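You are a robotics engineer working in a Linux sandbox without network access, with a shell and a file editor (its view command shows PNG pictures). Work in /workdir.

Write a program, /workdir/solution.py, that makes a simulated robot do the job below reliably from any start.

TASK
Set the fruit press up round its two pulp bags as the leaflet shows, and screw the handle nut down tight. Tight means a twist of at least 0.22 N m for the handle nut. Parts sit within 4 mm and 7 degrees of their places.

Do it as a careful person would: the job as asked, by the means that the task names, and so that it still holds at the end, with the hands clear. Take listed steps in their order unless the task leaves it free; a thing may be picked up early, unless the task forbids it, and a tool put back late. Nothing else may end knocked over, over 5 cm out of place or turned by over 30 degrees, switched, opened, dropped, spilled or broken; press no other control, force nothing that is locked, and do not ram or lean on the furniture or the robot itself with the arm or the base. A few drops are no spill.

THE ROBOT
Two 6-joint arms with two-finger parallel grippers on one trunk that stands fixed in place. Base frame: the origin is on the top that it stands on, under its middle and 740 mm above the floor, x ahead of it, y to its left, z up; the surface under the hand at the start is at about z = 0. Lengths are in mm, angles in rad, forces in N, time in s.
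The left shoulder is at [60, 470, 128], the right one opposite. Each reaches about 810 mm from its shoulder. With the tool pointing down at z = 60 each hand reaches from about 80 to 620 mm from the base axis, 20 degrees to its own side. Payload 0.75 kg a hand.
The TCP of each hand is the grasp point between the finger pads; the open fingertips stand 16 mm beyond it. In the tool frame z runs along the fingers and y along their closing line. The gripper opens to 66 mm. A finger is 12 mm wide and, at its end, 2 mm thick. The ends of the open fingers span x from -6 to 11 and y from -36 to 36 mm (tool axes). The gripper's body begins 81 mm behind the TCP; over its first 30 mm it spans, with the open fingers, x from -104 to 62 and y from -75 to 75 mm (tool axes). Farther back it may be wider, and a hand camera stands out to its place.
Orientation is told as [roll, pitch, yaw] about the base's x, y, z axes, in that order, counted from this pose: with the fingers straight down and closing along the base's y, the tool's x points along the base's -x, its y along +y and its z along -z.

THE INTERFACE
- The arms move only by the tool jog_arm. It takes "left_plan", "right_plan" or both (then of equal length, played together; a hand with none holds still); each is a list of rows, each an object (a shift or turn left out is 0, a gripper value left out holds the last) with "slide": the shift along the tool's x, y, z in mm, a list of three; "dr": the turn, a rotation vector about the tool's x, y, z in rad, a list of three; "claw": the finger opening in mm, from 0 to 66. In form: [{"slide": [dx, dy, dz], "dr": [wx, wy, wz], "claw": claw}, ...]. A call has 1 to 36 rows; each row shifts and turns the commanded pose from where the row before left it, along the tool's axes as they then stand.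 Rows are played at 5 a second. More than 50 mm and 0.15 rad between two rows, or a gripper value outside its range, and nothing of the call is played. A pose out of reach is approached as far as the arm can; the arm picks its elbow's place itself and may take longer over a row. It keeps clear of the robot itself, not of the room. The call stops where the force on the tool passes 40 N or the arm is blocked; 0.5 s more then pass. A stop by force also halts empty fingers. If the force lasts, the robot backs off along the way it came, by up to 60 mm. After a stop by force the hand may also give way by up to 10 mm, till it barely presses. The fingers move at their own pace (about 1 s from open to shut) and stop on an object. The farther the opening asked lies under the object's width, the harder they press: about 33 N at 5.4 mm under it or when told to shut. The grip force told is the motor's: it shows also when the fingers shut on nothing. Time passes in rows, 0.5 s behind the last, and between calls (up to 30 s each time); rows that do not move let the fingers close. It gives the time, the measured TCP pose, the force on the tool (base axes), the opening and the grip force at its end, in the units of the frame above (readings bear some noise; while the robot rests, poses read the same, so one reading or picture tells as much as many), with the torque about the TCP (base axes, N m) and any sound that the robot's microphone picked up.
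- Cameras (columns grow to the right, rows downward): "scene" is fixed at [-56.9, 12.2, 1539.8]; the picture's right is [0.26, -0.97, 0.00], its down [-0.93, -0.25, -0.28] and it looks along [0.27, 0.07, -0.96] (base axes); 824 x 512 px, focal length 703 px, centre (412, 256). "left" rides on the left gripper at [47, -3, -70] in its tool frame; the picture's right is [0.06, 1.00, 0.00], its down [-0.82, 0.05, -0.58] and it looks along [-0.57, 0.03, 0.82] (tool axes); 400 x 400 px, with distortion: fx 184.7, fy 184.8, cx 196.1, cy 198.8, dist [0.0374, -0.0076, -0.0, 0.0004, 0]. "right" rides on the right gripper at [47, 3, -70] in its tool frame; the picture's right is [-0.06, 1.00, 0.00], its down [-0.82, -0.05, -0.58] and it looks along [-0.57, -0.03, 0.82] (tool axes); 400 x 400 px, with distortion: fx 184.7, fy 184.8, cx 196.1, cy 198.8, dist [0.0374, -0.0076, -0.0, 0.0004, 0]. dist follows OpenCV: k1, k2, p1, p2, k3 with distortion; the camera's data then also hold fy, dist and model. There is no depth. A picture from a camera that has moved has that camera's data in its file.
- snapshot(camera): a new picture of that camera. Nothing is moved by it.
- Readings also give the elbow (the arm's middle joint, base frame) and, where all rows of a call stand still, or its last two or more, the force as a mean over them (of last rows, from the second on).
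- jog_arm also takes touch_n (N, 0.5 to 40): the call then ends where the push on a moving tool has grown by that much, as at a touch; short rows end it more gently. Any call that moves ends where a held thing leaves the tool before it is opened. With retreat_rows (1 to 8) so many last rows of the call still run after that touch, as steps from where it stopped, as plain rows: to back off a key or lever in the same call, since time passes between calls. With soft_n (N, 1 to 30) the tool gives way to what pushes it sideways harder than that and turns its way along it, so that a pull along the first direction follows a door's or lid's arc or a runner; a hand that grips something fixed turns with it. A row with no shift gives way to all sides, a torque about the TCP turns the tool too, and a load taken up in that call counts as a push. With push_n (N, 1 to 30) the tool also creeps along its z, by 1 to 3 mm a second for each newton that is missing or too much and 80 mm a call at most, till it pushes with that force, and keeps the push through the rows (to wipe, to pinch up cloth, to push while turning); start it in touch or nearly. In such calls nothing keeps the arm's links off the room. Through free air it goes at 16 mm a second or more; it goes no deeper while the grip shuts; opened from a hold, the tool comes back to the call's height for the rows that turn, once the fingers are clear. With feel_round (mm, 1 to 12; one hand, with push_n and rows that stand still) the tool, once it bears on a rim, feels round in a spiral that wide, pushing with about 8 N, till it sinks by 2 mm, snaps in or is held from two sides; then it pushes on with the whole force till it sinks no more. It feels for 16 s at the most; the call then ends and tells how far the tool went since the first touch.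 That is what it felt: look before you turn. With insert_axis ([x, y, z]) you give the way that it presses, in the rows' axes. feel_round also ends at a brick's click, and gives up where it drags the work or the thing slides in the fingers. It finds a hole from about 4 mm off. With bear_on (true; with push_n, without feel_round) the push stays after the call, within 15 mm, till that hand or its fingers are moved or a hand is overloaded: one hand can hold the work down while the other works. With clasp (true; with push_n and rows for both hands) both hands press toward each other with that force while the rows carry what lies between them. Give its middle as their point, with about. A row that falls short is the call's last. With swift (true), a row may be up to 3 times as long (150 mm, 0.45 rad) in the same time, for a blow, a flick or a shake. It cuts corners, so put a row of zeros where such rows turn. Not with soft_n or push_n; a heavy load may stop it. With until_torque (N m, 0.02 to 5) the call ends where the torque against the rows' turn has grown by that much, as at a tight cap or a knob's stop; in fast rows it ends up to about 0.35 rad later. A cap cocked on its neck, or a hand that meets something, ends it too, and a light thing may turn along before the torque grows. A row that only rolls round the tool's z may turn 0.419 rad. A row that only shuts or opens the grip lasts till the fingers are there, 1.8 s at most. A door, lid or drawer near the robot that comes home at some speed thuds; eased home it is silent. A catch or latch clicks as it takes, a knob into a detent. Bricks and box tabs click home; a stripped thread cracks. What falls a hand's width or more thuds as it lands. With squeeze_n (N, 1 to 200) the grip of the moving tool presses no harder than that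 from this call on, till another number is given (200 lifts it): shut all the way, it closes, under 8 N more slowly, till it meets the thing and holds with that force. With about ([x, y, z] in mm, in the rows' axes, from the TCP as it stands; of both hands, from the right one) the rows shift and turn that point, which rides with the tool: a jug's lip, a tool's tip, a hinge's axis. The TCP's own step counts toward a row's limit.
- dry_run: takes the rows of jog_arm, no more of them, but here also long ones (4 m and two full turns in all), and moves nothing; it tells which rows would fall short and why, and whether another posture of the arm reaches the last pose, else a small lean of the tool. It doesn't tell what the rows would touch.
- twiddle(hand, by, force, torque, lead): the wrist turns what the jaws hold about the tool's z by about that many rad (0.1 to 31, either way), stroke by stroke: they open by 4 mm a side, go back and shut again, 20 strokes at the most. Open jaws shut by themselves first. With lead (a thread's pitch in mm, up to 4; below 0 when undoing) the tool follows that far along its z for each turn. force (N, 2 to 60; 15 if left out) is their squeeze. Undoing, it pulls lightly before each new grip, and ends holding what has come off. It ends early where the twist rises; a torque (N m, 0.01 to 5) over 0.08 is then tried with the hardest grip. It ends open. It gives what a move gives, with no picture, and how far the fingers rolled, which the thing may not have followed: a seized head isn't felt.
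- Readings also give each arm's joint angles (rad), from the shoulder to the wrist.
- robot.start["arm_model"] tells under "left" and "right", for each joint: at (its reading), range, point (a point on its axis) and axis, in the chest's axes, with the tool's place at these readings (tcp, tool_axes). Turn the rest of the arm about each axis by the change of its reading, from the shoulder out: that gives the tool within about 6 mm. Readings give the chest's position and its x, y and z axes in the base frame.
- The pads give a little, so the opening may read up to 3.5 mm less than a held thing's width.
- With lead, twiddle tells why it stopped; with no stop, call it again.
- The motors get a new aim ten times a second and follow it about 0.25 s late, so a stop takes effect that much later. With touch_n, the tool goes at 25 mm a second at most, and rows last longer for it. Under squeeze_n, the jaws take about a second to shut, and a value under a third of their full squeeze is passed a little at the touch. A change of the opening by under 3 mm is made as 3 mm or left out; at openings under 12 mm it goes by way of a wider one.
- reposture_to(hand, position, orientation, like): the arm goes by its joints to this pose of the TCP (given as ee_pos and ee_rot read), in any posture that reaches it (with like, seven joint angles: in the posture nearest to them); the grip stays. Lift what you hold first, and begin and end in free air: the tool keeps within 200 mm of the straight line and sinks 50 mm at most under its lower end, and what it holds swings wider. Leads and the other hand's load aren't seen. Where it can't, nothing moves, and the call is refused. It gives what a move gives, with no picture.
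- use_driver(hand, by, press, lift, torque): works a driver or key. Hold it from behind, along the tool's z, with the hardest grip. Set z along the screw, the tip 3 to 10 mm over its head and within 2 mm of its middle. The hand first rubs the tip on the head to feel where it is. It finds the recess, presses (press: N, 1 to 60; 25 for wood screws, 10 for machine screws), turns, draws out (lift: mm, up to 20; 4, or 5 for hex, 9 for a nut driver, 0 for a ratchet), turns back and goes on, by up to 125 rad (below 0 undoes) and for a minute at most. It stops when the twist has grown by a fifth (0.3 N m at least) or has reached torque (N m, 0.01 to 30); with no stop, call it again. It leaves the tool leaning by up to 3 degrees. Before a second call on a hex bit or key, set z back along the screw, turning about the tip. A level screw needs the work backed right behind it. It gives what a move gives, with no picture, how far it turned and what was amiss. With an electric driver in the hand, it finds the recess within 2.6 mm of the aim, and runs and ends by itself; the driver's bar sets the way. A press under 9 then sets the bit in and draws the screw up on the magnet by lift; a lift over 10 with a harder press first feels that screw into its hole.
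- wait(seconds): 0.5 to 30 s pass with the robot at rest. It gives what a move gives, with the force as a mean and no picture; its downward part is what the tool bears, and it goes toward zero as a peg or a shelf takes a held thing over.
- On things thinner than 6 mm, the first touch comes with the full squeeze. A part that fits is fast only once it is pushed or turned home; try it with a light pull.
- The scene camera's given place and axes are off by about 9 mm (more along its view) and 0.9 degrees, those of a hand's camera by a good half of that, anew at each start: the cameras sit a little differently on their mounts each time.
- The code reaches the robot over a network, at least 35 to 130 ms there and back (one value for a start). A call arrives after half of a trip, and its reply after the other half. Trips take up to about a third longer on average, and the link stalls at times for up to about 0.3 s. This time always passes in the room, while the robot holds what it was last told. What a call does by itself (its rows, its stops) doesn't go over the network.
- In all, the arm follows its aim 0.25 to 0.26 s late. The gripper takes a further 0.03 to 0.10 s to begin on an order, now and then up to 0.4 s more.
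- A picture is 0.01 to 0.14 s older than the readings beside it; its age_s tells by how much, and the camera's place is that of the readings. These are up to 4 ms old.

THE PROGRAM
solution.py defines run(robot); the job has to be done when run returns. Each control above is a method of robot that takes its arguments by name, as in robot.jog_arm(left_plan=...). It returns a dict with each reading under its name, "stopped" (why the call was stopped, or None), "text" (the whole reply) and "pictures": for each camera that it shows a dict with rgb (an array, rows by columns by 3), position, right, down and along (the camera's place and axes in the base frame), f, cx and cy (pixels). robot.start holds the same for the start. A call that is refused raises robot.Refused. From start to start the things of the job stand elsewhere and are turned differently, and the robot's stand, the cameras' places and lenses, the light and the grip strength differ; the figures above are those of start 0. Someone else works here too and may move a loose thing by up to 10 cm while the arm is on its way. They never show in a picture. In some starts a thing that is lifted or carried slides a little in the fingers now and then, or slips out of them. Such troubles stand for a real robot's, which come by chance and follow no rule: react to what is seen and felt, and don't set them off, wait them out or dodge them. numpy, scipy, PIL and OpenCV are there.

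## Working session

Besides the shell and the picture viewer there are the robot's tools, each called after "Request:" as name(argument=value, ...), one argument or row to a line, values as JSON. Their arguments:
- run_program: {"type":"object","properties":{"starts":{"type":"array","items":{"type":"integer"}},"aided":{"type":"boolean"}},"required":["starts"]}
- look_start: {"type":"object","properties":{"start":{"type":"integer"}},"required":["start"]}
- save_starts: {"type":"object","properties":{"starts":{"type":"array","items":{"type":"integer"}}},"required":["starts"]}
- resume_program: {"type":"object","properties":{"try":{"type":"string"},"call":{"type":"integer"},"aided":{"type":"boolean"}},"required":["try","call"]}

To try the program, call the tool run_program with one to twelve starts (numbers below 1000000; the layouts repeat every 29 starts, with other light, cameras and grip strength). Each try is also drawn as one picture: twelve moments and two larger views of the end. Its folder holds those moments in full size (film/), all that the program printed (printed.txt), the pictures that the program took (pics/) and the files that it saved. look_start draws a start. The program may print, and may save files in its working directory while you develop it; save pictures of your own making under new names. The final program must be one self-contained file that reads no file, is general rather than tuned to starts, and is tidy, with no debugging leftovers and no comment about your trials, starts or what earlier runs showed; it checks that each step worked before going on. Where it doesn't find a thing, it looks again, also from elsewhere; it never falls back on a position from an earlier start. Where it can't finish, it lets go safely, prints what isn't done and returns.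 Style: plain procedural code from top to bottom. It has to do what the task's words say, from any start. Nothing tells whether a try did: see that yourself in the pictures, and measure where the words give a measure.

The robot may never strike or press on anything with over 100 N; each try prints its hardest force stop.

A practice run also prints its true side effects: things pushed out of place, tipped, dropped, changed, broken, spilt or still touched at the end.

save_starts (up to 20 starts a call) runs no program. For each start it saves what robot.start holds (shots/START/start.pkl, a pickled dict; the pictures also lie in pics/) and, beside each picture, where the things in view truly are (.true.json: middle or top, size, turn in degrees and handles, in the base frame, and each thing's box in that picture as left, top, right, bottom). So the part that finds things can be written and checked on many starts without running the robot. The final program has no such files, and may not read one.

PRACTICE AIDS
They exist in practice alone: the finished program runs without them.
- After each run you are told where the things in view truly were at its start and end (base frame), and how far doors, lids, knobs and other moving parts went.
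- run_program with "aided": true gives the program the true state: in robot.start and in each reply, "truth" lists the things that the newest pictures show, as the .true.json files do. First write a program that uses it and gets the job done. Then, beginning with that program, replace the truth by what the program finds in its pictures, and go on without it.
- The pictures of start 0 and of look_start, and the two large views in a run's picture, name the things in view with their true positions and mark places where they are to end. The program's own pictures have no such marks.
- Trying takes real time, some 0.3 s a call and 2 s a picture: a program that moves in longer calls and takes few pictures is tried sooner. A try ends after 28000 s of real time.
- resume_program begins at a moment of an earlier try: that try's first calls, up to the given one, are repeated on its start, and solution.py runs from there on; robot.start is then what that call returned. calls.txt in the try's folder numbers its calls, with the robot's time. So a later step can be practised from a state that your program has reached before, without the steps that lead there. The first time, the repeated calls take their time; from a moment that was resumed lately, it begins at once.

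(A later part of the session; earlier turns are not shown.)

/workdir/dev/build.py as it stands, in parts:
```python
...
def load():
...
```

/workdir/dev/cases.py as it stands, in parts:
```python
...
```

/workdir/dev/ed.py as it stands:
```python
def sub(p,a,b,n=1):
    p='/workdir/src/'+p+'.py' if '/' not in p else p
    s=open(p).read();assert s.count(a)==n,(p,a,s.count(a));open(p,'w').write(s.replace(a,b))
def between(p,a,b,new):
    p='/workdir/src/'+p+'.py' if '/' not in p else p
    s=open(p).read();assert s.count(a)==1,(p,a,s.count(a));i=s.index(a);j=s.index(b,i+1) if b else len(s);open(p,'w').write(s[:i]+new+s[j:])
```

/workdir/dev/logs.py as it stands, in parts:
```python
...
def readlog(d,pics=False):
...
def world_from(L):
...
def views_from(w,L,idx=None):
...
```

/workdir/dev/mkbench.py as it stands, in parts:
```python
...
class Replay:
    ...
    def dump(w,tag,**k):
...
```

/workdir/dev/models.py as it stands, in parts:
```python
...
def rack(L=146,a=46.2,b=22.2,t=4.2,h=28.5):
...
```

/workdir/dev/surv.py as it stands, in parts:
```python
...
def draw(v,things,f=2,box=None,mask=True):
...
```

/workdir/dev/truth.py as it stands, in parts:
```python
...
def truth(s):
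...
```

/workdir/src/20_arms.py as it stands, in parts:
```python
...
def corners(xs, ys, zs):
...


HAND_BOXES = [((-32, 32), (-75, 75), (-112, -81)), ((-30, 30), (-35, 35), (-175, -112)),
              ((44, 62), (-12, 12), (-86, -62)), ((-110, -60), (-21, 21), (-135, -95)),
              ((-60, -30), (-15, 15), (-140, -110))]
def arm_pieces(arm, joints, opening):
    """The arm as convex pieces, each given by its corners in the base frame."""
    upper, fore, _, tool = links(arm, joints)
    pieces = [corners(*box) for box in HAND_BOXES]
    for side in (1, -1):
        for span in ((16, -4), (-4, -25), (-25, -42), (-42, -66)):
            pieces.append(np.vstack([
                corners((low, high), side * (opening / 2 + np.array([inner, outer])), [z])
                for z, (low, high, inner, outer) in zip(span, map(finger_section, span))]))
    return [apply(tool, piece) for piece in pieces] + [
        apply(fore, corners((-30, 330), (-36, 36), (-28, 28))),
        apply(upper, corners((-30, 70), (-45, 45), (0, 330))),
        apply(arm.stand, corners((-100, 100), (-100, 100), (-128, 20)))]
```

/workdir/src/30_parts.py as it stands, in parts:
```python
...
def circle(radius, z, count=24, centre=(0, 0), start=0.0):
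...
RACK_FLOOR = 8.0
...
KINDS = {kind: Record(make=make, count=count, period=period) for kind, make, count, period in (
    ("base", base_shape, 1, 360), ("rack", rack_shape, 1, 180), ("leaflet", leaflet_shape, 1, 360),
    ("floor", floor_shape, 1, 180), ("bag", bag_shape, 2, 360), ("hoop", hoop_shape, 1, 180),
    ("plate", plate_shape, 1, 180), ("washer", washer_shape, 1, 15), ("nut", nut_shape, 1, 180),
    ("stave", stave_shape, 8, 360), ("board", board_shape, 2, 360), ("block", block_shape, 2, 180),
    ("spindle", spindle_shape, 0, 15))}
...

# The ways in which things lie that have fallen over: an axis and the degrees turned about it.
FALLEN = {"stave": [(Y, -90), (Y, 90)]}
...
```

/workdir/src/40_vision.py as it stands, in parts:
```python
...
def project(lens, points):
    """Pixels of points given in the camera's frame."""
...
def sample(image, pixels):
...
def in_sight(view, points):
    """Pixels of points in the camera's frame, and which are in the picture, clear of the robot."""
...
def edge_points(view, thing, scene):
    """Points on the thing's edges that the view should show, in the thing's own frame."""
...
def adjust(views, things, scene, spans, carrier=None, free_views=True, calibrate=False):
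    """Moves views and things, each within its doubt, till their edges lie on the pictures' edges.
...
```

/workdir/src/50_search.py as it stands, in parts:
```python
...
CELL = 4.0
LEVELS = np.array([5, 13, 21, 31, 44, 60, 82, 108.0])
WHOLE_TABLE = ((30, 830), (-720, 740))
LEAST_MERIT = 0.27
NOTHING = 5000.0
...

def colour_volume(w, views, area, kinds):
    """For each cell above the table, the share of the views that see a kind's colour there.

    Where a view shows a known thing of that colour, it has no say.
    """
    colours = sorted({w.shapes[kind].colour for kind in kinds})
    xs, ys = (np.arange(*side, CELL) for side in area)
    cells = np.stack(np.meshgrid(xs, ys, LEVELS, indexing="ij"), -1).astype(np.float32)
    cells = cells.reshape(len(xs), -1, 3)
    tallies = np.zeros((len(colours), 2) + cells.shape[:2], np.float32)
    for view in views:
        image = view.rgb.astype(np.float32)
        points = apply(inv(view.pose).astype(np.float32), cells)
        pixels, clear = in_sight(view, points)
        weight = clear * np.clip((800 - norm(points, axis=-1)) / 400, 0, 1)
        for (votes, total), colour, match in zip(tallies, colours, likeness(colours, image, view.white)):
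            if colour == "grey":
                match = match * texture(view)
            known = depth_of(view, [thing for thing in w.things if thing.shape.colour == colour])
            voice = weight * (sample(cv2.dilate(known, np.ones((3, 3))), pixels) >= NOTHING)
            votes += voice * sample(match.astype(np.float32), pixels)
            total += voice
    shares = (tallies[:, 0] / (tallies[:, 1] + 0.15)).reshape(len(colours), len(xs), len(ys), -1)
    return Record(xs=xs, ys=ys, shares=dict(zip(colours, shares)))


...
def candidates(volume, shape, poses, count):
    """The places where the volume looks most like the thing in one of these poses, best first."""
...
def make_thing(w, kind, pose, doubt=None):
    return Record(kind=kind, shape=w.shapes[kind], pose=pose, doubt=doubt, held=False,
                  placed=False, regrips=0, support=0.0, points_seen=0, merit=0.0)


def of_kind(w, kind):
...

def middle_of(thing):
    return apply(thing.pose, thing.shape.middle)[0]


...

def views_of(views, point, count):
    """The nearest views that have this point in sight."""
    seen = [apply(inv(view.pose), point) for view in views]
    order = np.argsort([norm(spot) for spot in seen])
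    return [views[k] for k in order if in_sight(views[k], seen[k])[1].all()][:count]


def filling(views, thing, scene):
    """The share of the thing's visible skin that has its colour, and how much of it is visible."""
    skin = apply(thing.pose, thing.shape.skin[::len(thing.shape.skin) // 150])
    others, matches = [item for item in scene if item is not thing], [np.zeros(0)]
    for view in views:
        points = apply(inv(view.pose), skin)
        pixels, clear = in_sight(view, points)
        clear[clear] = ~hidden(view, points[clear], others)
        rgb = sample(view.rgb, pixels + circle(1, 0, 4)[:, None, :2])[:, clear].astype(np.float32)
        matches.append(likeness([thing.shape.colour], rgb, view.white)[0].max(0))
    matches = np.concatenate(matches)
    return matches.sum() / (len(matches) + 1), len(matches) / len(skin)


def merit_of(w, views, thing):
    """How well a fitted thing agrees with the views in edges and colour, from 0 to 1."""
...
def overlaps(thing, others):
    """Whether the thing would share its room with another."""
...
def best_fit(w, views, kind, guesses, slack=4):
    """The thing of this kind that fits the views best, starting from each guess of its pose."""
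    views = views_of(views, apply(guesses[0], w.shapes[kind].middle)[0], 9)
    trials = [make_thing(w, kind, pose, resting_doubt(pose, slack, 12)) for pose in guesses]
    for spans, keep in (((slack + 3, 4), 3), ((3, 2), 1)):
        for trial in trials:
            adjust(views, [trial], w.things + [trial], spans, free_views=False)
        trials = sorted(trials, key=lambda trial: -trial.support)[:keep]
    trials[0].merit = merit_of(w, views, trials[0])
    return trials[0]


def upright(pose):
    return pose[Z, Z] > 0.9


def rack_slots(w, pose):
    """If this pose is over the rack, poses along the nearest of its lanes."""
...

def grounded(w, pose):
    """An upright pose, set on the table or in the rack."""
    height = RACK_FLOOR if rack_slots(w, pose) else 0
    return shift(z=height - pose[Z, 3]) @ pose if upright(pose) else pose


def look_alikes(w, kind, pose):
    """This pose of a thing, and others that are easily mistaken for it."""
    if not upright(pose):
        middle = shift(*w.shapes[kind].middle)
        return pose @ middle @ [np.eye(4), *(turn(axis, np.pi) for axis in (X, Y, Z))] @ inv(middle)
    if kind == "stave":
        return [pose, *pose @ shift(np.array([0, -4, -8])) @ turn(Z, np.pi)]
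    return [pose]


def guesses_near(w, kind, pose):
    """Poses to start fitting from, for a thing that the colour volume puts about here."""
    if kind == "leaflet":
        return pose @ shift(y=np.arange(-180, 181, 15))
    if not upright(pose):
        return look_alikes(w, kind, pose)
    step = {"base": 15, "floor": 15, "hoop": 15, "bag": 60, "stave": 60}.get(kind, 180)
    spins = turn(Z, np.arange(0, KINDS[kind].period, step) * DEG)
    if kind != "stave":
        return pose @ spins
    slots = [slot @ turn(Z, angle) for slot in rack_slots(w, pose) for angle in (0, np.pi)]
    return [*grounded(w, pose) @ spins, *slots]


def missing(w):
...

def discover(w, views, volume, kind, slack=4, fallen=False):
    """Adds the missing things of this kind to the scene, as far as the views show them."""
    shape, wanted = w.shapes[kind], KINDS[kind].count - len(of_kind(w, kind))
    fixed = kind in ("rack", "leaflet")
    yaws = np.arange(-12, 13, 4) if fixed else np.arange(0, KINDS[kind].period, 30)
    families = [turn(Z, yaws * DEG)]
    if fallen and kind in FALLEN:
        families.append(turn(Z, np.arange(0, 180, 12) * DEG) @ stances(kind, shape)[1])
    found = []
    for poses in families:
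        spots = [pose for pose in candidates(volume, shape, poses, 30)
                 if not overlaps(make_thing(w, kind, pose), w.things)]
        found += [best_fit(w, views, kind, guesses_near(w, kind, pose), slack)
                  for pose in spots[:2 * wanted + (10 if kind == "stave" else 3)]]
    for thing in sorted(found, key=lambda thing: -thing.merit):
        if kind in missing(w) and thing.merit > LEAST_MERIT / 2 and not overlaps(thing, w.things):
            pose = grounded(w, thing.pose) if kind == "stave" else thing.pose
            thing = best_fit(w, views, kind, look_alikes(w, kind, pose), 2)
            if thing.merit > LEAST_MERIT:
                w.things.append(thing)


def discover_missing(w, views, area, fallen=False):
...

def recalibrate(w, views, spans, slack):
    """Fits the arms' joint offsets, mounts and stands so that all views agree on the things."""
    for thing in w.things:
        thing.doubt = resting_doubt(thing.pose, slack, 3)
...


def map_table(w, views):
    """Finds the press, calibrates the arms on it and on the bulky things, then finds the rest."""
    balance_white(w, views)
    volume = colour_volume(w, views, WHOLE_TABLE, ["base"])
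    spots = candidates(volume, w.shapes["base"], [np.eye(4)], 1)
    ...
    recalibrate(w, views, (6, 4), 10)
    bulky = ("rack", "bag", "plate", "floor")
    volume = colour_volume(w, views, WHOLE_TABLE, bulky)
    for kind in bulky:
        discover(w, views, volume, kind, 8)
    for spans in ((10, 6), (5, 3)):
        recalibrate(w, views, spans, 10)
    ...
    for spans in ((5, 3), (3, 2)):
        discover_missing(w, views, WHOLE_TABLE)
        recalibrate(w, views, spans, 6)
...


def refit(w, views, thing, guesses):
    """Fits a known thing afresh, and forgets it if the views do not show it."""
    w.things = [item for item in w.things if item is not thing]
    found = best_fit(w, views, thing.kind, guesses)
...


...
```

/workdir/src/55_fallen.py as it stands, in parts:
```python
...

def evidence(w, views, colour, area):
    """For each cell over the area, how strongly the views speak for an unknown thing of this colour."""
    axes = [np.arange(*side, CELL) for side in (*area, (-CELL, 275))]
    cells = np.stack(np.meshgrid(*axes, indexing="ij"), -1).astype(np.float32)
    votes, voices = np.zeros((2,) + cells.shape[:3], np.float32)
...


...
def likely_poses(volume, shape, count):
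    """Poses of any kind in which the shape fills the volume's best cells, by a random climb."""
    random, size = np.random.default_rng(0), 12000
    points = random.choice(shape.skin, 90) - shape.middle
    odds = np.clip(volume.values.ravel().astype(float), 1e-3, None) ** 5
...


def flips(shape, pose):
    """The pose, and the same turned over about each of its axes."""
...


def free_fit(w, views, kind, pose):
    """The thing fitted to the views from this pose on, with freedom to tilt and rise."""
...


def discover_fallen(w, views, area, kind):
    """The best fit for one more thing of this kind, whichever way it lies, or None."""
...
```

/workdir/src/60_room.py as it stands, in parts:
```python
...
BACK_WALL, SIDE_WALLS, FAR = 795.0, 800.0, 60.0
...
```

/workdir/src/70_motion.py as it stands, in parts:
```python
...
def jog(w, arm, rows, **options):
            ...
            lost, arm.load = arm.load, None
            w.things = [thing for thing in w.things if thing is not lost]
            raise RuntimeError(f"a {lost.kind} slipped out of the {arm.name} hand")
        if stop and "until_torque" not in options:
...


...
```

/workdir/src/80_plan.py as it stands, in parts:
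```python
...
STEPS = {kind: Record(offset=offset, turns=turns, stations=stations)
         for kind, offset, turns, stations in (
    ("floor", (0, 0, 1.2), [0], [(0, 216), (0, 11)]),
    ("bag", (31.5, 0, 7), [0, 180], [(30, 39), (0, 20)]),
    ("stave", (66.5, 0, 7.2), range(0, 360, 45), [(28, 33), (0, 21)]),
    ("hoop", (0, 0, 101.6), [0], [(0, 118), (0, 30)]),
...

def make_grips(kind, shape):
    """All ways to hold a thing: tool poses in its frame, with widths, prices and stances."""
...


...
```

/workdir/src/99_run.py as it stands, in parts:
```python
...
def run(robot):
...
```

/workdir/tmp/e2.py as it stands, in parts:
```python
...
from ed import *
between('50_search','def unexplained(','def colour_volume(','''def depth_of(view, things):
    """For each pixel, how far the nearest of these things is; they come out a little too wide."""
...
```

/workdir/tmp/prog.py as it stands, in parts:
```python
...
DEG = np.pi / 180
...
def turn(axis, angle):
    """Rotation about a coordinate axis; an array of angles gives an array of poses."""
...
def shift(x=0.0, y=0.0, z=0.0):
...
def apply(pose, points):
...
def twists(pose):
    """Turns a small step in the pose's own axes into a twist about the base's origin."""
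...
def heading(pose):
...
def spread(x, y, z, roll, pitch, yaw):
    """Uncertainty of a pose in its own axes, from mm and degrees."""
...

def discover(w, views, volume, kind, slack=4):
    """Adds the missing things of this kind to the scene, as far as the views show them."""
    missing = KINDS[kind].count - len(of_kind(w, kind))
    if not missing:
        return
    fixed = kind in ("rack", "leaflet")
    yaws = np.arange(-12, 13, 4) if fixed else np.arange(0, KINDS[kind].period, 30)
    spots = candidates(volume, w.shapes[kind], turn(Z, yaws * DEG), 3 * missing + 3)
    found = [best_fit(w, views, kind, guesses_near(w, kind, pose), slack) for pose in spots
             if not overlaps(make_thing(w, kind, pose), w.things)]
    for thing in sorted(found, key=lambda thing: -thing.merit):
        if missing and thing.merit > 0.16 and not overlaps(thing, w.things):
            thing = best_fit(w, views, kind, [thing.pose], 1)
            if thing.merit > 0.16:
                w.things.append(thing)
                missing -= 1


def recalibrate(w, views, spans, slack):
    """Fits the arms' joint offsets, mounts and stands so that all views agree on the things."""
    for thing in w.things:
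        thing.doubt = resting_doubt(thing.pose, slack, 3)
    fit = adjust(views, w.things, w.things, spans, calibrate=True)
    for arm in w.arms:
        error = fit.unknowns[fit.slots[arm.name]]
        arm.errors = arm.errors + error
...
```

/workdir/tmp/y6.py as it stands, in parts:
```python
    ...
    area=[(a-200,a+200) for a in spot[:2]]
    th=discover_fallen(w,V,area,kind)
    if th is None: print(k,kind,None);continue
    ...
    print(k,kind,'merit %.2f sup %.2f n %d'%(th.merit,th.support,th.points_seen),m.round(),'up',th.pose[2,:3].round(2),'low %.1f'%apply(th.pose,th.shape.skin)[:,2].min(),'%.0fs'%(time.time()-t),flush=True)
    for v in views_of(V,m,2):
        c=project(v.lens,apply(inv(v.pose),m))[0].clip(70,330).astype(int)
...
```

```bash
cd /workdir; python - <<'E'
import sys;sys.path.insert(0,'dev')
from ed import *
between('30_parts','# The ways in which things lie',None,'''# These are the same upside down.
REVERSIBLE = ("bag", "hoop", "block", "plate", "washer")


def flips(shape):
    """No turn, and a half turn about each axis through the middle of the shape."""
    middle = shift(*shape.middle)
    return middle @ [np.eye(4), *(turn(axis, np.pi) for axis in (X, Y, Z))] @ inv(middle)
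''')
sub('50_search','''def upright(pose):
    return pose[Z, Z] > 0.9
''','''def standing(pose):
    """Whether a thing stands upright on the table or in the rack."""
    return pose[Z, Z] > 0.995 and pose[Z, 3] < RACK_FLOOR + 5
''')
between('50_search','def grounded(','def guesses_near','''def grounded(w, pose):
    """The nearest pose that stands upright on the table or in the rack."""
    return shift(*pose[:2, 3], RACK_FLOOR if rack_slots(w, pose) else 0) @ turn(Z, heading(pose))


def look_alikes(kind, pose):
    """This pose of a thing, and others that are easily mistaken for it."""
    if kind == "stave" and standing(pose):
        return [pose, *pose @ shift(np.array([0, -4, -8])) @ turn(Z, np.pi)]
    return [pose]


''')
sub('50_search','''    if not upright(pose):
        return look_alikes(w, kind, pose)
    step =''','''    step =''')
between('50_search','def discover(w','def recalibrate','''def discover(w, views, volume, kind, slack=4):
    """Adds the missing things of this kind to the scene, as far as the views show them standing."""
    wanted = KINDS[kind].count - len(of_kind(w, kind))
    fixed = kind in ("rack", "leaflet")
    yaws = np.arange(-12, 13, 4) if fixed else np.arange(0, KINDS[kind].period, 30)
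    spots = [pose for pose in candidates(volume, w.shapes[kind], turn(Z, yaws * DEG), 30)
             if not overlaps(make_thing(w, kind, pose), w.things)]
    found = [best_fit(w, views, kind, guesses_near(w, kind, pose), slack)
             for pose in spots[:2 * wanted + (10 if kind == "stave" else 3)]]
    for thing in sorted(found, key=lambda thing: -thing.merit):
        if kind in missing(w) and thing.merit > LEAST_MERIT / 2 and not overlaps(thing, w.things):
            pose = grounded(w, thing.pose) if kind == "stave" else thing.pose
            thing = best_fit(w, views, kind, look_alikes(kind, pose), 2)
            if thing.merit > LEAST_MERIT:
                w.things.append(thing)


def discover_kinds(w, views, kinds, slack=4):
    if kinds:
        volume = colour_volume(w, views, kinds)
        for kind in kinds:
            discover(w, views, volume, kind, slack)


''')
sub('50_search','def colour_volume(w, views, area, kinds):','def colour_volume(w, views, kinds):')
sub('50_search','xs, ys = (np.arange(*side, CELL) for side in area)','xs, ys = np.arange(30, 830, CELL), np.arange(-720, 740, CELL)')
sub('50_search','WHOLE_TABLE = ((30, 830), (-720, 740))\n','')
sub('50_search','colour_volume(w, views, WHOLE_TABLE, ["base"])','colour_volume(w, views, ["base"])')
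sub('50_search','''    bulky = ("rack", "bag", "plate", "floor")
    volume = colour_volume(w, views, WHOLE_TABLE, bulky)
    for kind in bulky:
        discover(w, views, volume, kind, 8)
''','''    discover_kinds(w, views, ("rack", "bag", "plate", "floor"), 8)
''')
sub('50_search','discover_missing(w, views, WHOLE_TABLE)','discover_kinds(w, views, missing(w))')
between('50_search','\n\ndef refit(',None,'')
sub('50_search','''def middle_of(thing):''','''def forget(w, thing):
    w.things = [item for item in w.things if item is not thing]


def middle_of(thing):''')
sub('50_search','''placed=False, regrips=0,''','''placed=False, sure=True, regrips=0,''')
sub('70_motion','''            w.things = [thing for thing in w.things if thing is not lost]
''','''            forget(w, lost)
''')
sub('55_fallen','''def evidence(w, views, colour, area):
    """For each cell over the area, how strongly the views speak for an unknown thing of this colour."""
    axes = [np.arange(*side, CELL) for side in (*area, (-CELL, 275))]
''','''def evidence(w, views, colour, spot, reach_out):
    """For each cell round a spot, how strongly the views speak for an unknown thing of this colour."""
    axes = [at + np.arange(-reach_out, reach_out, CELL) for at in spot[:2]] + [np.arange(-CELL, 275, CELL)]
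''')
between('55_fallen','def flips(','def free_fit','')
between('55_fallen','def discover_fallen',None,'''def come_to_rest(w, views, thing):
    """The fitted thing, set on the table if it seems to lie there, and upright if it may be."""
    shape, pose = thing.shape, thing.pose
    if pose[Z, Z] < 0 and thing.kind in REVERSIBLE:
        pose = pose @ flips(shape)[1]
    feet = corners(*np.c_[shape.low, shape.high][:2], [0])
    if pose[Z, Z] > 0.99 and abs(apply(pose, feet) - apply(grounded(w, pose), feet)).max() < 4:
        return best_fit(w, views, thing.kind, [grounded(w, pose)], 2)
    lowest = apply(pose, shape.skin)[:, Z].min()
    thing.pose = shift(z=-lowest) @ pose if lowest < 2.5 else pose
    return thing


def weight_of(thing):
    """How much of the pictures a fit explains."""
    return thing.merit ** 2 * np.sqrt(thing.points_seen)


def doubles(w, thing):
    """Whether a fit only explains a known thing of the same colour once more."""
    known = [apply(item.pose, item.shape.skin) for item in w.things
             if item.shape.colour == thing.shape.colour]
    skin = apply(thing.pose, thing.shape.skin[::5])
    return bool(known) and (cKDTree(np.vstack(known)).query(skin)[0] < 3).mean() > 0.6


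def seek(w, views, kind, spot, reach_out, ruled_out=(), hints=()):
    """The best fit round a spot for one more thing of this kind, whichever way it lies, or None."""
    shape, views = w.shapes[kind], views_of(views, spot, 9)
    volume = evidence(w, views, shape.colour, spot, reach_out)
    poses = [*hints, *likely_poses(volume, shape, 8)]
    fits = sorted((free_fit(w, views, kind, pose) for pose in poses), key=weight_of, reverse=True)
    fits += [free_fit(w, views, kind, pose) for fit in fits[:3] for pose in fit.pose @ flips(shape)]
    for fit in sorted(fits, key=weight_of, reverse=True):
        if fit.merit > LEAST_MERIT / 2 and not doubles(w, fit) and all(
                norm(middle_of(fit) - place) > 30 for place in ruled_out):
            return come_to_rest(w, views, fit)
    return None
''')
sub('55_fallen','''    random, size = np.random.default_rng(0), 12000
''','''    if volume.values.max() < 0.1:
        return []
    random, size = np.random.default_rng(0), 12000
''')
E
cat > tmp/z1.py <<'E'
import sys;sys.path.insert(0,'dev')
from logs import *
prog.say=lambda *a:None
TILES=corners((60,310,560),np.arange(-500,501,250),[20])
for d in sys.argv[1:]:
    L=readlog(d,True);w=world_from(L);V=views_from(w,L,range(54))
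    map_table(w,V);T=list(w.things);out=[]
    for th in T:
        if th.kind not in STEPS: continue
        w.things=[x for x in T if x is not th]
        t=time.time();m=middle_of(th);tile=TILES[norm(TILES-m,axis=1).argmin()]
        f=seek(w,V,th.kind,tile,190)
        out.append('%s %s'%(th.kind[:2],'NONE' if f is None else '%.2f/%.0f%s'%(f.merit,norm(middle_of(f)-m),'' if standing(f.pose) else 'L')))
    print(d,' '.join(out),'%.1fs'%(time.time()-t))
    for kind in ('stave','washer','nut','hoop','floor'):
        t=time.time();w.things=T
        F=[seek(w,V,kind,tile,190) for tile in TILES]
        print('  extra',kind,[(round(f.merit,2),round(weight_of(f),1),middle_of(f).round().tolist()) for f in F if f],'%.0fs'%(time.time()-t),flush=True)
E
sed -i 's/^def make_grips(kind, shape):/def stances(kind, shape): return [np.eye(4)]\nFALLEN={}\n&/' src/80_plan.py; python tmp/z1.py 017_start22 017_start20 2>&1 | cut -c1-420
```

```text
017_start22 fl 0.55/0 ba 0.82/0 ba 0.75/1 ho 0.44/1 pl 0.74/1 wa 0.47/0 nu 0.70/0 st 0.58/1 st 0.32/23L st 0.54/0 st 0.57/0 st 0.61/0 st 0.56/1 st 0.26/7L bo 0.64/0 bo 0.63/1 bl 0.82/0 bl 0.72/0 1.4s
  extra stave [(np.float64(0.16), np.float64(0.3), [430.0, 637.0, 211.0]), (np.float64(0.19), np.float64(0.5), [679.0, -308.0, 84.0]), (np.float64(0.42), np.float64(4.3), [530.0, 348.0, 45.0])] 10s
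  extra washer [] 5s
  extra nut [(np.float64(0.18), np.float64(0.8), [318.0, 84.0, 68.0]), (np.float64(0.15), np.float64(0.4), [347.0, 127.0, 86.0])] 10s
  extra hoop [(np.float64(0.16), np.float64(0.8), [-53.0, 12.0, 100.0]), (np.float64(0.15), np.float64(0.3), [429.0, 53.0, 21.0]), (np.float64(0.15), np.float64(0.5), [453.0, 77.0, 27.0])] 11s
  extra floor [(np.float64(0.5), np.float64(4.3), [-53.0, -153.0, 71.0]), (np.float64(0.35), np.float64(4.9), [-9.0, 105.0, 101.0]), (np.float64(0.41), np.float64(3.9), [-48.0, 147.0, 57.0]), (np.float64(0.31), np.float64(2.2), [415.0, -544.0, 80.0]), (np.float64(0.18), np.float64(0.7), [171.0, -147.0, 209.0]), (np.float64(0.19), np.float64(1.9), [198.0, -101.0, 248.0]), (np.float64(0.15), np.float64(0.5), [202.0, 16
017_start20 fl 0.75/1 ba 0.82/0 ba 0.84/0 ho 0.63/2 pl 0.77/0 wa 0.68/0 nu 0.72/0 st 0.35/4L st 0.71/0 st 0.69/0 st 0.75/0 st 0.73/0 st 0.70/0 st 0.19/301L st 0.21/275L bo 0.70/0 bo 0.64/0 bl 0.83/0 bl 0.78/1 1.2s
  extra stave [(np.float64(0.15), np.float64(0.1), [222.0, 353.0, 194.0]), (np.float64(0.21), np.float64(0.5), [380.0, 615.0, 218.0]), (np.float64(0.3), np.float64(1.1), [657.0, -298.0, 92.0]), (np.float64(0.43), np.float64(4.2), [461.0, 289.0, 36.0]), (np.float64(0.18), np.float64(0.5), [434.0, 653.0, 192.0])] 10s
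  extra washer [] 5s
  extra nut [(np.float64(0.22), np.float64(1.0), [321.0, 121.0, 63.0]), (np.float64(0.14), np.float64(0.2), [662.0, -98.0, 187.0]), (np.float64(0.24), np.float64(0.6), [660.0, -103.0, 179.0]), (np.float64(0.16), np.float64(0.4), [382.0, 102.0, 141.0])] 11s
  extra hoop [(np.float64(0.26), np.float64(1.5), [-51.0, 13.0, 100.0]), (np.float64(0.21), np.float64(0.6), [18.0, 339.0, 138.0]), (np.float64(0.33), np.float64(1.7), [370.0, 2.0, 33.0]), (np.float64(0.16), np.float64(0.3), [615.0, -393.0, 10.0]), (np.float64(0.21), np.float64(0.5), [701.0, -129.0, 138.0])] 10s
  extra floor [(np.float64(0.43), np.float64(4.5), [-43.0, -153.0, 68.0]), (np.float64(0.46), np.float64(6.7), [-70.0, -68.0, 71.0]), (np.float64(0.55), np.float64(8.2), [-25.0, 193.0, 120.0]), (np.float64(0.16), np.float64(1.3), [477.0, -397.0, 193.0]), (np.float64(0.29), np.float64(2.1), [488.0, -271.0, 181.0]), (np.float64(0.21), np.float64(1.9), [208.0, 77.0, 239.0]), (np.float64(0.26), np.float64(1.7), [225.0, 1
```

```bash
cd /workdir; cat > tmp/z2.py <<'E'
import sys;sys.path.insert(0,'dev')
from logs import *
prog.say=lambda *a:None
ims=[]
for d,spot in (('017_start22',(530,348,20)),('017_start20',(461,289,20))):
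    L=readlog(d,True);w=world_from(L);V=views_from(w,L,range(54))
    map_table(w,V);pickle.dump((w.things,V,w.arms),open(f'tmp/map_{d}.pkl','wb'))
    print([(t['centre'],t['yaw']) for t in truth(int(d[-2:])) if 'stave' in t['name']])
    th=seek(w,V,'stave',np.array(spot,float),190);m=middle_of(th);print(m,th.pose[:3,:3],th.merit)
    for v in views_of(V,m,4):
        c=project(v.lens,apply(inv(v.pose),m))[0].clip(90,310).astype(int)
        ims.append(draw(v,w.things+[th],2,(c[0]-90,c[1]-90,c[0]+90,c[1]+90),False)[...,::-1])
cv2.imwrite('tmp/a.png',np.vstack([np.hstack(ims[i:i+4]) for i in range(0,len(ims),4)]))
E
python tmp/z2.py
```

```text
[([208.0, 366.0, 60.0], -116.0), ([537.0, 465.0, 68.0], 58.0), ([587.0, 179.0, 60.0], -4.0), ([650.0, 172.0, 60.0], -95.0), ([607.0, 389.0, 60.0], 30.0), ([436.0, 634.0, 60.0], -37.0), ([635.0, 460.0, 60.0], -125.0), ([433.0, 557.0, 60.0], 130.0)]
[533.06 468.87  68.  ] [[-0.85 -0.52 -0.  ]
 [ 0.52 -0.85 -0.  ]
 [-0.   -0.    1.  ]] 0.5349036464692767
[([636.0, 246.0, 60.0], -169.0), ([559.0, 494.0, 60.0], -91.0), ([518.0, 59.0, 60.0], 81.0), ([569.0, 81.0, 60.0], -76.0), ([456.0, 388.0, 68.0], 88.0), ([395.0, 583.0, 60.0], -39.0), ([599.0, 132.0, 60.0], 14.0), ([536.0, 182.0, 60.0], 103.0)]
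[460.36 295.34  38.57] [[ 0.95 -0.3  -0.09]
 [-0.08  0.05 -1.  ]
 [ 0.3   0.95  0.03]] 0.39714878698868067
```

View /workdir/tmp/a.png

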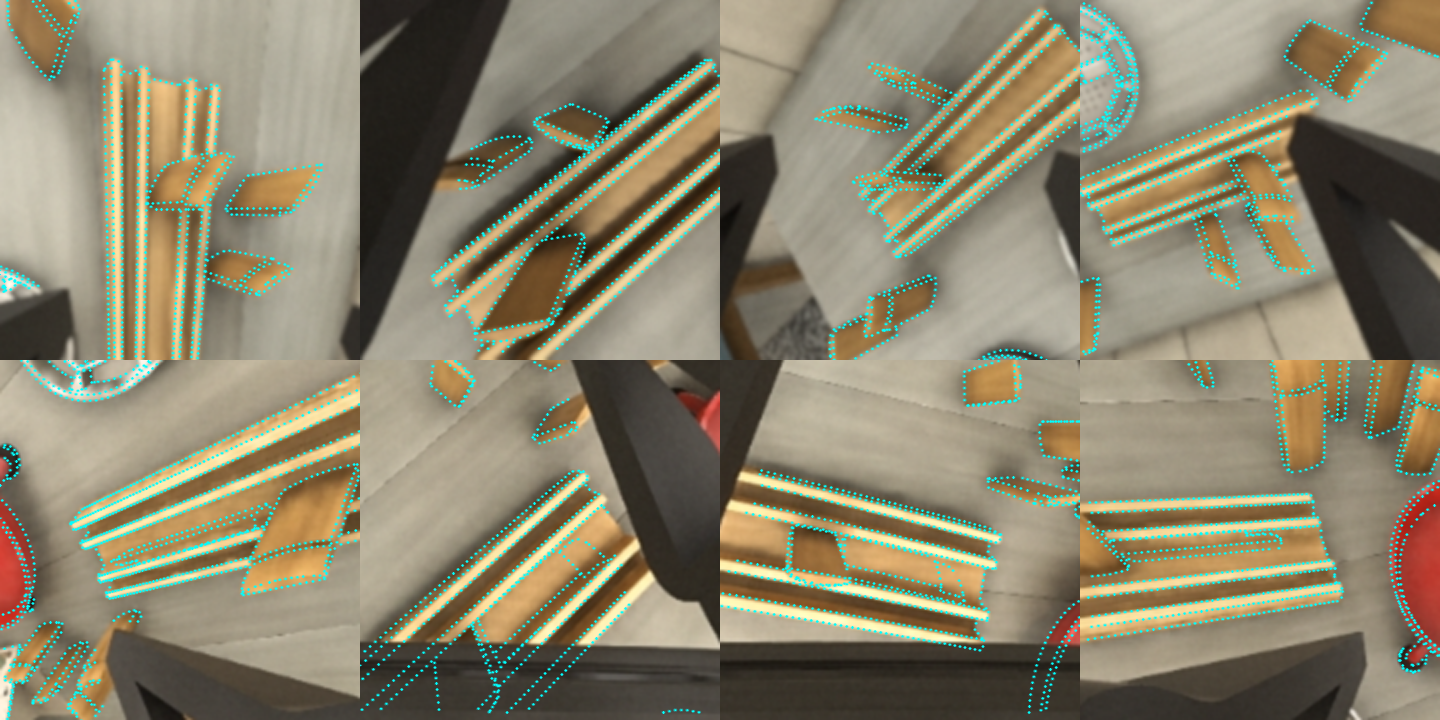

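```bash
cd /workdir; cat > tmp/z3.py <<'E'
import sys;sys.path.insert(0,'dev')
from logs import *
ims=[]
for d in ('017_start22','017_start20'):
    T,V,A=pickle.load(open(f'tmp/map_{d}.pkl','rb'))
    for v in (V[2],V[14]):
        ims.append(draw(v,[],1)[...,::-1])
        g=v.rgb[:,170:230].max(2).mean(1);print(d,v.arm.name,v.arm.mount[:3,3],'band from row',np.flatnonzero(g>70).max())
        for x in (32,20,17,15): print(x,project(v.lens,apply(inv(v.arm.mount),np.array([[x,0,-81.],[-x,0,-81],[-x,0,-66],[-x,0,-70]]))).round().tolist())
cv2.imwrite('tmp/a.png',np.hstack(ims))
E
python tmp/z3.py
```

```text
017_start22 left [ 44.13  -6.73 -64.57] band from row 399
32 [[1358.0, 3992.0], [210.0, 655.0], [206.0, 486.0], [207.0, 521.0]]
20 [[1220.0, 5884.0], [220.0, 708.0], [212.0, 488.0], [213.0, 530.0]]
17 [[620.0, 2835.0], [224.0, 727.0], [214.0, 488.0], [215.0, 533.0]]
15 [[474.0, 2058.0], [226.0, 741.0], [215.0, 489.0], [217.0, 535.0]]
017_start22 right [ 44.57   0.74 -72.2 ] band from row 399
32 [[194.0, 3161.0], [216.0, 559.0], [211.0, 433.0], [212.0, 460.0]]
20 [[216.0, 916.0], [216.0, 577.0], [210.0, 425.0], [212.0, 457.0]]
17 [[216.0, 827.0], [216.0, 584.0], [210.0, 423.0], [211.0, 456.0]]
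15 [[216.0, 786.0], [216.0, 588.0], [210.0, 421.0], [211.0, 456.0]]
017_start20 left [ 48.14  -5.02 -82.68] band from row 361
32 [[268.0, 419.0], [198.0, 461.0], [197.0, 377.0], [197.0, 396.0]]
20 [[233.0, 441.0], [201.0, 459.0], [200.0, 364.0], [200.0, 385.0]]
17 [[228.0, 443.0], [202.0, 459.0], [200.0, 361.0], [201.0, 382.0]]
15 [[225.0, 445.0], [203.0, 458.0], [201.0, 358.0], [201.0, 380.0]]
017_start20 right [ 40.51  -0.78 -63.87] band from row 399
32 [[452.0, 3428.0], [233.0, 684.0], [221.0, 493.0], [224.0, 531.0]]
20 [[593.0, 5320.0], [238.0, 755.0], [222.0, 497.0], [225.0, 544.0]]
17 [[628.0, 5794.0], [240.0, 780.0], [223.0, 498.0], [226.0, 548.0]]
15 [[651.0, 6109.0], [242.0, 800.0], [223.0, 499.0], [226.0, 552.0]]
```

View /workdir/tmp/a.png

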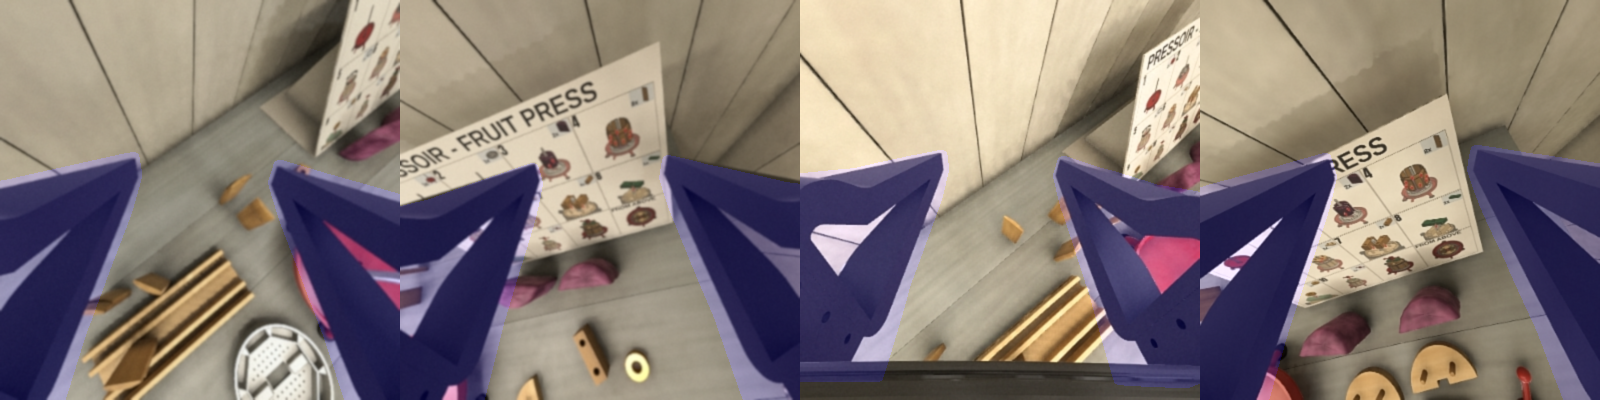

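```bash
cd /workdir; python - <<'E'
import sys;sys.path.insert(0,'dev')
from ed import *
sub('20_arms','''    pieces = [corners(*box) for box in HAND_BOXES]
''','''    pieces = [corners(*box) for box in HAND_BOXES] + [corners((-17, 0), (-70, 70), (-81, -66))]
''')
between('50_search','def discover(w','def discover_kinds','''def standing_fits(w, views, volume, kind, slack=4):
    """Fits for the missing things of this kind, where the volume hints that they stand; best first."""
    wanted = KINDS[kind].count - len(of_kind(w, kind))
    fixed = kind in ("rack", "leaflet")
    yaws = np.arange(-12, 13, 4) if fixed else np.arange(0, KINDS[kind].period, 30)
    spots = [pose for pose in candidates(volume, w.shapes[kind], turn(Z, yaws * DEG), 30)
             if not overlaps(make_thing(w, kind, pose), w.things)]
    found = [best_fit(w, views, kind, guesses_near(w, kind, pose), slack)
             for pose in spots[:2 * wanted + (10 if kind == "stave" else 3)]]
    return sorted(found, key=lambda thing: -thing.merit)


''')
between('50_search','def discover_kinds','def recalibrate','''def discover(w, views, kinds, slack=4):
    """Adds the missing things of these kinds to the scene, as far as the views show them standing."""
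    volume = colour_volume(w, views, kinds) if kinds else None
    for kind in kinds:
        for thing in standing_fits(w, views, volume, kind, slack):
            if kind in missing(w) and thing.merit > LEAST_MERIT / 2 and not overlaps(thing, w.things):
                pose = grounded(w, thing.pose) if kind == "stave" else thing.pose
                thing = best_fit(w, views, kind, look_alikes(kind, pose), 2)
                if thing.merit > LEAST_MERIT:
                    w.things.append(thing)


''')
sub('50_search','discover_kinds(','discover(',2)
between('55_fallen','def free_fit','def come_to_rest','''def mark_known_edges(w, view):
    """Notes where in the picture the edges of the known things run."""
    view.known_edges = np.zeros(view.near.shape, np.uint8)
    for thing in w.things:
        points = apply(inv(view.pose) @ thing.pose, edge_points(view, thing, w.things).points)
        for column, row in np.round(project(view.lens, points)).astype(int).tolist():
            cv2.circle(view.known_edges, (column, row), 2, 1, -1)


def free_fit(w, views, kind, pose):
    """The thing fitted from this pose on, free to tilt and rise, and weighed by what it newly explains."""
    thing = make_thing(w, kind, pose)
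    views = views_of(views, middle_of(thing), 8)
    for spans in ((6, 4), (3, 2)):
        thing.doubt = twists(shift(*thing.shape.middle)) @ spread(3, 3, 3, 5, 5, 5)
        fit = adjust(views, [thing], w.things + [thing], spans, free_views=False)
    fresh = np.zeros(1)
    for pair in fit.pairs:
        pixels = project(pair.view.lens, apply(inv(pair.view.pose) @ thing.pose, pair.points))
        fresh = np.r_[fresh, pair.support[sample(pair.view.known_edges, pixels[None])[0] == 0]]
    thing.support, thing.points_seen = fresh.mean(), len(fresh)
    thing.merit = merit_of(w, views, thing)
    thing.weight = thing.merit ** 2 * np.sqrt(len(fresh))
    return thing


''')
between('55_fallen','def weight_of',None,'''def plausible(w, thing):
    """Whether a fit is over the table and rests on it or on a known thing."""
    skin, (x, y, _) = apply(thing.pose, thing.shape.skin), middle_of(thing)
    known = cKDTree(np.vstack([apply(item.pose, item.shape.skin) for item in w.things]))
    lowest = skin[:, Z].min()
    return (x > -30 and abs(y) < SIDE_WALLS and lowest > -8
            and (lowest < 5 or known.query(skin[::3], distance_upper_bound=6)[0].min() < 6))


def seek(w, views, kind, spots, reach_out, hints=(), ruled_out=()):
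    """The best fit round the spots for one more thing of this kind, whichever way it lies, or None."""
    shape, poses = w.shapes[kind], list(hints)
    for view in views:
        mark_known_edges(w, view)
    for spot in spots:
        poses += likely_poses(evidence(w, views_of(views, spot, 9), shape.colour, spot, reach_out), shape, 8)
    fits = [free_fit(w, views, kind, pose) for pose in poses]
    fits += [free_fit(w, views, kind, pose) for fit in sorted(fits, key=lambda fit: -fit.weight)[:3]
             for pose in fit.pose @ flips(shape)]
    for fit in sorted(fits, key=lambda fit: -fit.weight):
        if fit.merit > LEAST_MERIT / 2 and plausible(w, fit) and all(
                norm(middle_of(fit) - place) > 30 for place in ruled_out):
            return come_to_rest(w, views, fit)
    return None
''')
E
cat > tmp/z1.py <<'E'
import sys;sys.path.insert(0,'dev')
from logs import *
prog.say=lambda *a:None
TILES=corners((110,350,590),np.arange(-500,501,250),[20])
for d in sys.argv[1:]:
    L=readlog(d,True);w=world_from(L);V=views_from(w,L,range(54))
    map_table(w,V);T=list(w.things);out=[]
    for th in T:
        if th.kind not in ('stave','washer','nut'): continue
        w.things=[x for x in T if x is not th]
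        t=time.time();m=middle_of(th);tile=TILES[norm(TILES-m,axis=1).argmin()]
        f=seek(w,V,th.kind,[tile],170)
        out.append('%s %s'%(th.kind[:2],'NONE' if f is None else '%.2f/%.0f%s'%(f.merit,norm(middle_of(f)-m),'' if standing(f.pose) else 'L')))
    print(d,' '.join(out),'%.1fs'%(time.time()-t))
    for kind in ('stave','nut','hoop','floor'):
        t=time.time();w.things=T
        f=seek(w,V,kind,TILES,170)
        print('  extra',kind,f and '%.2f %s'%(f.merit,middle_of(f).round()),'%.0fs'%(time.time()-t),flush=True)
E
python tmp/z1.py 017_start22 017_start20 2>&1 | cut -c1-420
sed -i 's/area=.*$//; s/th=discover_fallen(w,V,area,kind)/th=seek(w,V,kind,[spot],200)/' tmp/y6.py; python tmp/y6.py | awk '{printf "%s %s %s %s%s%s%s %s| ", $1,$2,$4,$12,$13,$14,$15,$16} END{print ""}'
```

```text
017_start22 wa 0.54/0 nu 0.73/0 st 0.57/1 st 0.31/8L st 0.54/0 st 0.55/0 st 0.59/0 st 0.55/1 st 0.21/4L 2.2s
  extra stave 0.53 [533. 469.  68.] 9s
  extra nut 0.15 [ 710. -125.  188.] 9s
  extra hoop None 9s
  extra floor 0.26 [ -14. -167.   72.] 16s
017_start20 wa 0.67/0 nu 0.77/0 st 0.29/15L st 0.73/0 st 0.70/0 st 0.71/1 st 0.67/1 st 0.70/1 st 0.70/0 st NONE 1.7s
  extra stave 0.33 [460. 274.  36.] 10s
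  extra nut 0.24 [ 664. -105.  181.] 10s
  extra hoop None 10s
  extra floor 0.24 [ 570. -218.   94.] 15s
0 bag 0.75 21.]up[-0.990.1 0.01]| 1 nut 0.57 up[0.-0. 1.]| 2 bag 0.71 up[-0.990.10.01] low| 3 plate 0.45 up[-0.090.190.98] low| 4 stave 0.68 up[0.94-0.12 0.3| 5 board 0.76 up[-0.05-0.071. ]| 6 bag 0.66 21.]up[-0.990.1 0.02]| 7 stave 0.40 up[-1.-0.050.02] low| 8 nut 0.49 up[0.0.1.] low| 9 plate 0.83 11.]up[0.0. 1.]| 10 stave 0.70 up[-0.750.01-0.66] low| 11 floor 0.37 up[0.02-0.07 1.| 12 board 0.77 20.]up[-0.0. 1.]| 13 nut 0.41 up[-0.04-0.21-0.98] low| 14 board 0.69 up[-0.0.1.] low| 15 nut   | 16 block 0.73 12.]up[0.011. 0.01]| 17 plate 0.75 11.]up[-0.0. 1.]| 18 bag 0.29 43.]up[1.0.07 0.03]| 19 floor 0.27 up[0.780.5 -0.38]| 20 block 0.80 17.]up[0. -0.| 21 hoop 0.52 up[-0.170.190.97] low| 22 nut 0.16 up[0.08-0.38 0.92]| 23 bag 0.82 46.]up[0.0. 1.]| 24 stave 0.72 up[1.-0.01 -0.01]| 25 washer 0.54 up[-0.-0.1.] low| 26 hoop 0.40 up[-0.370.310.87] low| 27 bag 0.79 21.]up[-0.99-0.13 0.| 28 washer 0.66 5.]up[-0.0. 1.]| 29 board 0.68 20.]up[-0.0. 1.]| 30 nut 0.64 up[0.14-0.99 -0.02]| 31 bag 0.61 21.]up[-0.97-0.23 0.| 32 board 0.74 20.]up[0.0. 1.]| 33 block 0.81 up[-0.-1.0.01] low| 34 bag 0.28 up[0.19-0.97 0.18]| 35 floor 0.42 up[0.-0. 1.]| 
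```

```bash
cd /workdir; python - <<'E'
import sys;sys.path.insert(0,'dev')
from ed import *
between('50_search','def views_of','def filling','''def some_points(shape, pose, count=60):
    return apply(pose, shape.skin[::len(shape.skin) // count])


def points_round(spot):
    return np.vstack([circle(radius, 25, 12, spot[:2]) for radius in (30, 80, 130)])


def views_of(views, points, count):
    """The views that show most of these points, and from nearest by."""
    seen = [apply(inv(view.pose), points) for view in views]
    worth = np.array([(in_sight(view, spots)[1] / norm(spots, axis=1) ** 2).sum()
                      for view, spots in zip(views, seen)])
    return [views[k] for k in np.argsort(-worth)[:count] if worth[k] > 0]


''')
sub('50_search','views_of(views, apply(guesses[0], w.shapes[kind].middle)[0], 9)','views_of(views, some_points(w.shapes[kind], guesses[0]), 9)')
sub('50_search','skin = apply(thing.pose, thing.shape.skin[::len(thing.shape.skin) // 150])','skin = some_points(thing.shape, thing.pose, 150)')
sub('55_fallen','views_of(views, middle_of(thing), 8)','views_of(views, some_points(thing.shape, pose), 8)')
sub('55_fallen','''        poses += likely_poses(evidence(w, views_of(views, spot, 9), shape.colour, spot, reach_out), shape, 8)
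''','''        volume = evidence(w, views_of(views, points_round(spot), 9), shape.colour, spot, reach_out)
        poses += likely_poses(volume, shape, 8)
''')
E
sed -i 's/views_of(V,m,2)/views_of(V,m[None],int(os.environ.get("N",2)))/' tmp/y6.py;  python tmp/y6.py | awk '{printf "%s %s %s| ", $1,$2,$4} END{print ""}'; N=6 python tmp/y6.py 11 18 22 34 13 15; python - <<'E'
import cv2
a=cv2.imread('/workdir/tmp/a.png');cv2.imwrite('/workdir/tmp/a.png',a)
E
```

```text
0 bag 0.75| 1 nut 0.57| 2 bag 0.72| 3 plate 0.45| 4 stave 0.67| 5 board 0.72| 6 bag 0.66| 7 stave 0.39| 8 nut 0.49| 9 plate 0.84| 10 stave 0.70| 11 floor 0.62| 12 board 0.77| 13 nut 0.42| 14 board 0.69| 15 nut | 16 block 0.73| 17 plate 0.70| 18 bag 0.29| 19 floor 0.28| 20 block 0.80| 21 hoop 0.52| 22 nut 0.51| 23 bag 0.82| 24 stave 0.72| 25 washer 0.54| 26 hoop 0.41| 27 bag 0.79| 28 washer 0.66| 29 board 0.68| 30 nut 0.64| 31 bag 0.61| 32 board 0.74| 33 block 0.81| 34 bag 0.74| 35 floor 0.42| 
11 floor merit 0.62 sup 0.62 n 3800 [337. 239.  12.] up [-0. -0.  1.] low -0.0 2s
18 bag merit 0.29 sup 0.32 n 566 [ 347. -190.   43.] up [1.   0.07 0.03] low 18.3 2s
22 nut merit 0.51 sup 0.51 n 547 [356.   5.  68.] up [-0.15 -0.99  0.02] low 50.2 2s
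34 bag merit 0.74 sup 0.75 n 604 [326. -48.  70.] up [0.48 0.18 0.86] low 12.7 2s
13 nut merit 0.42 sup 0.42 n 671 [344. -22.  69.] up [-0.05 -0.23 -0.97] low 48.4 2s
15 nut None
```

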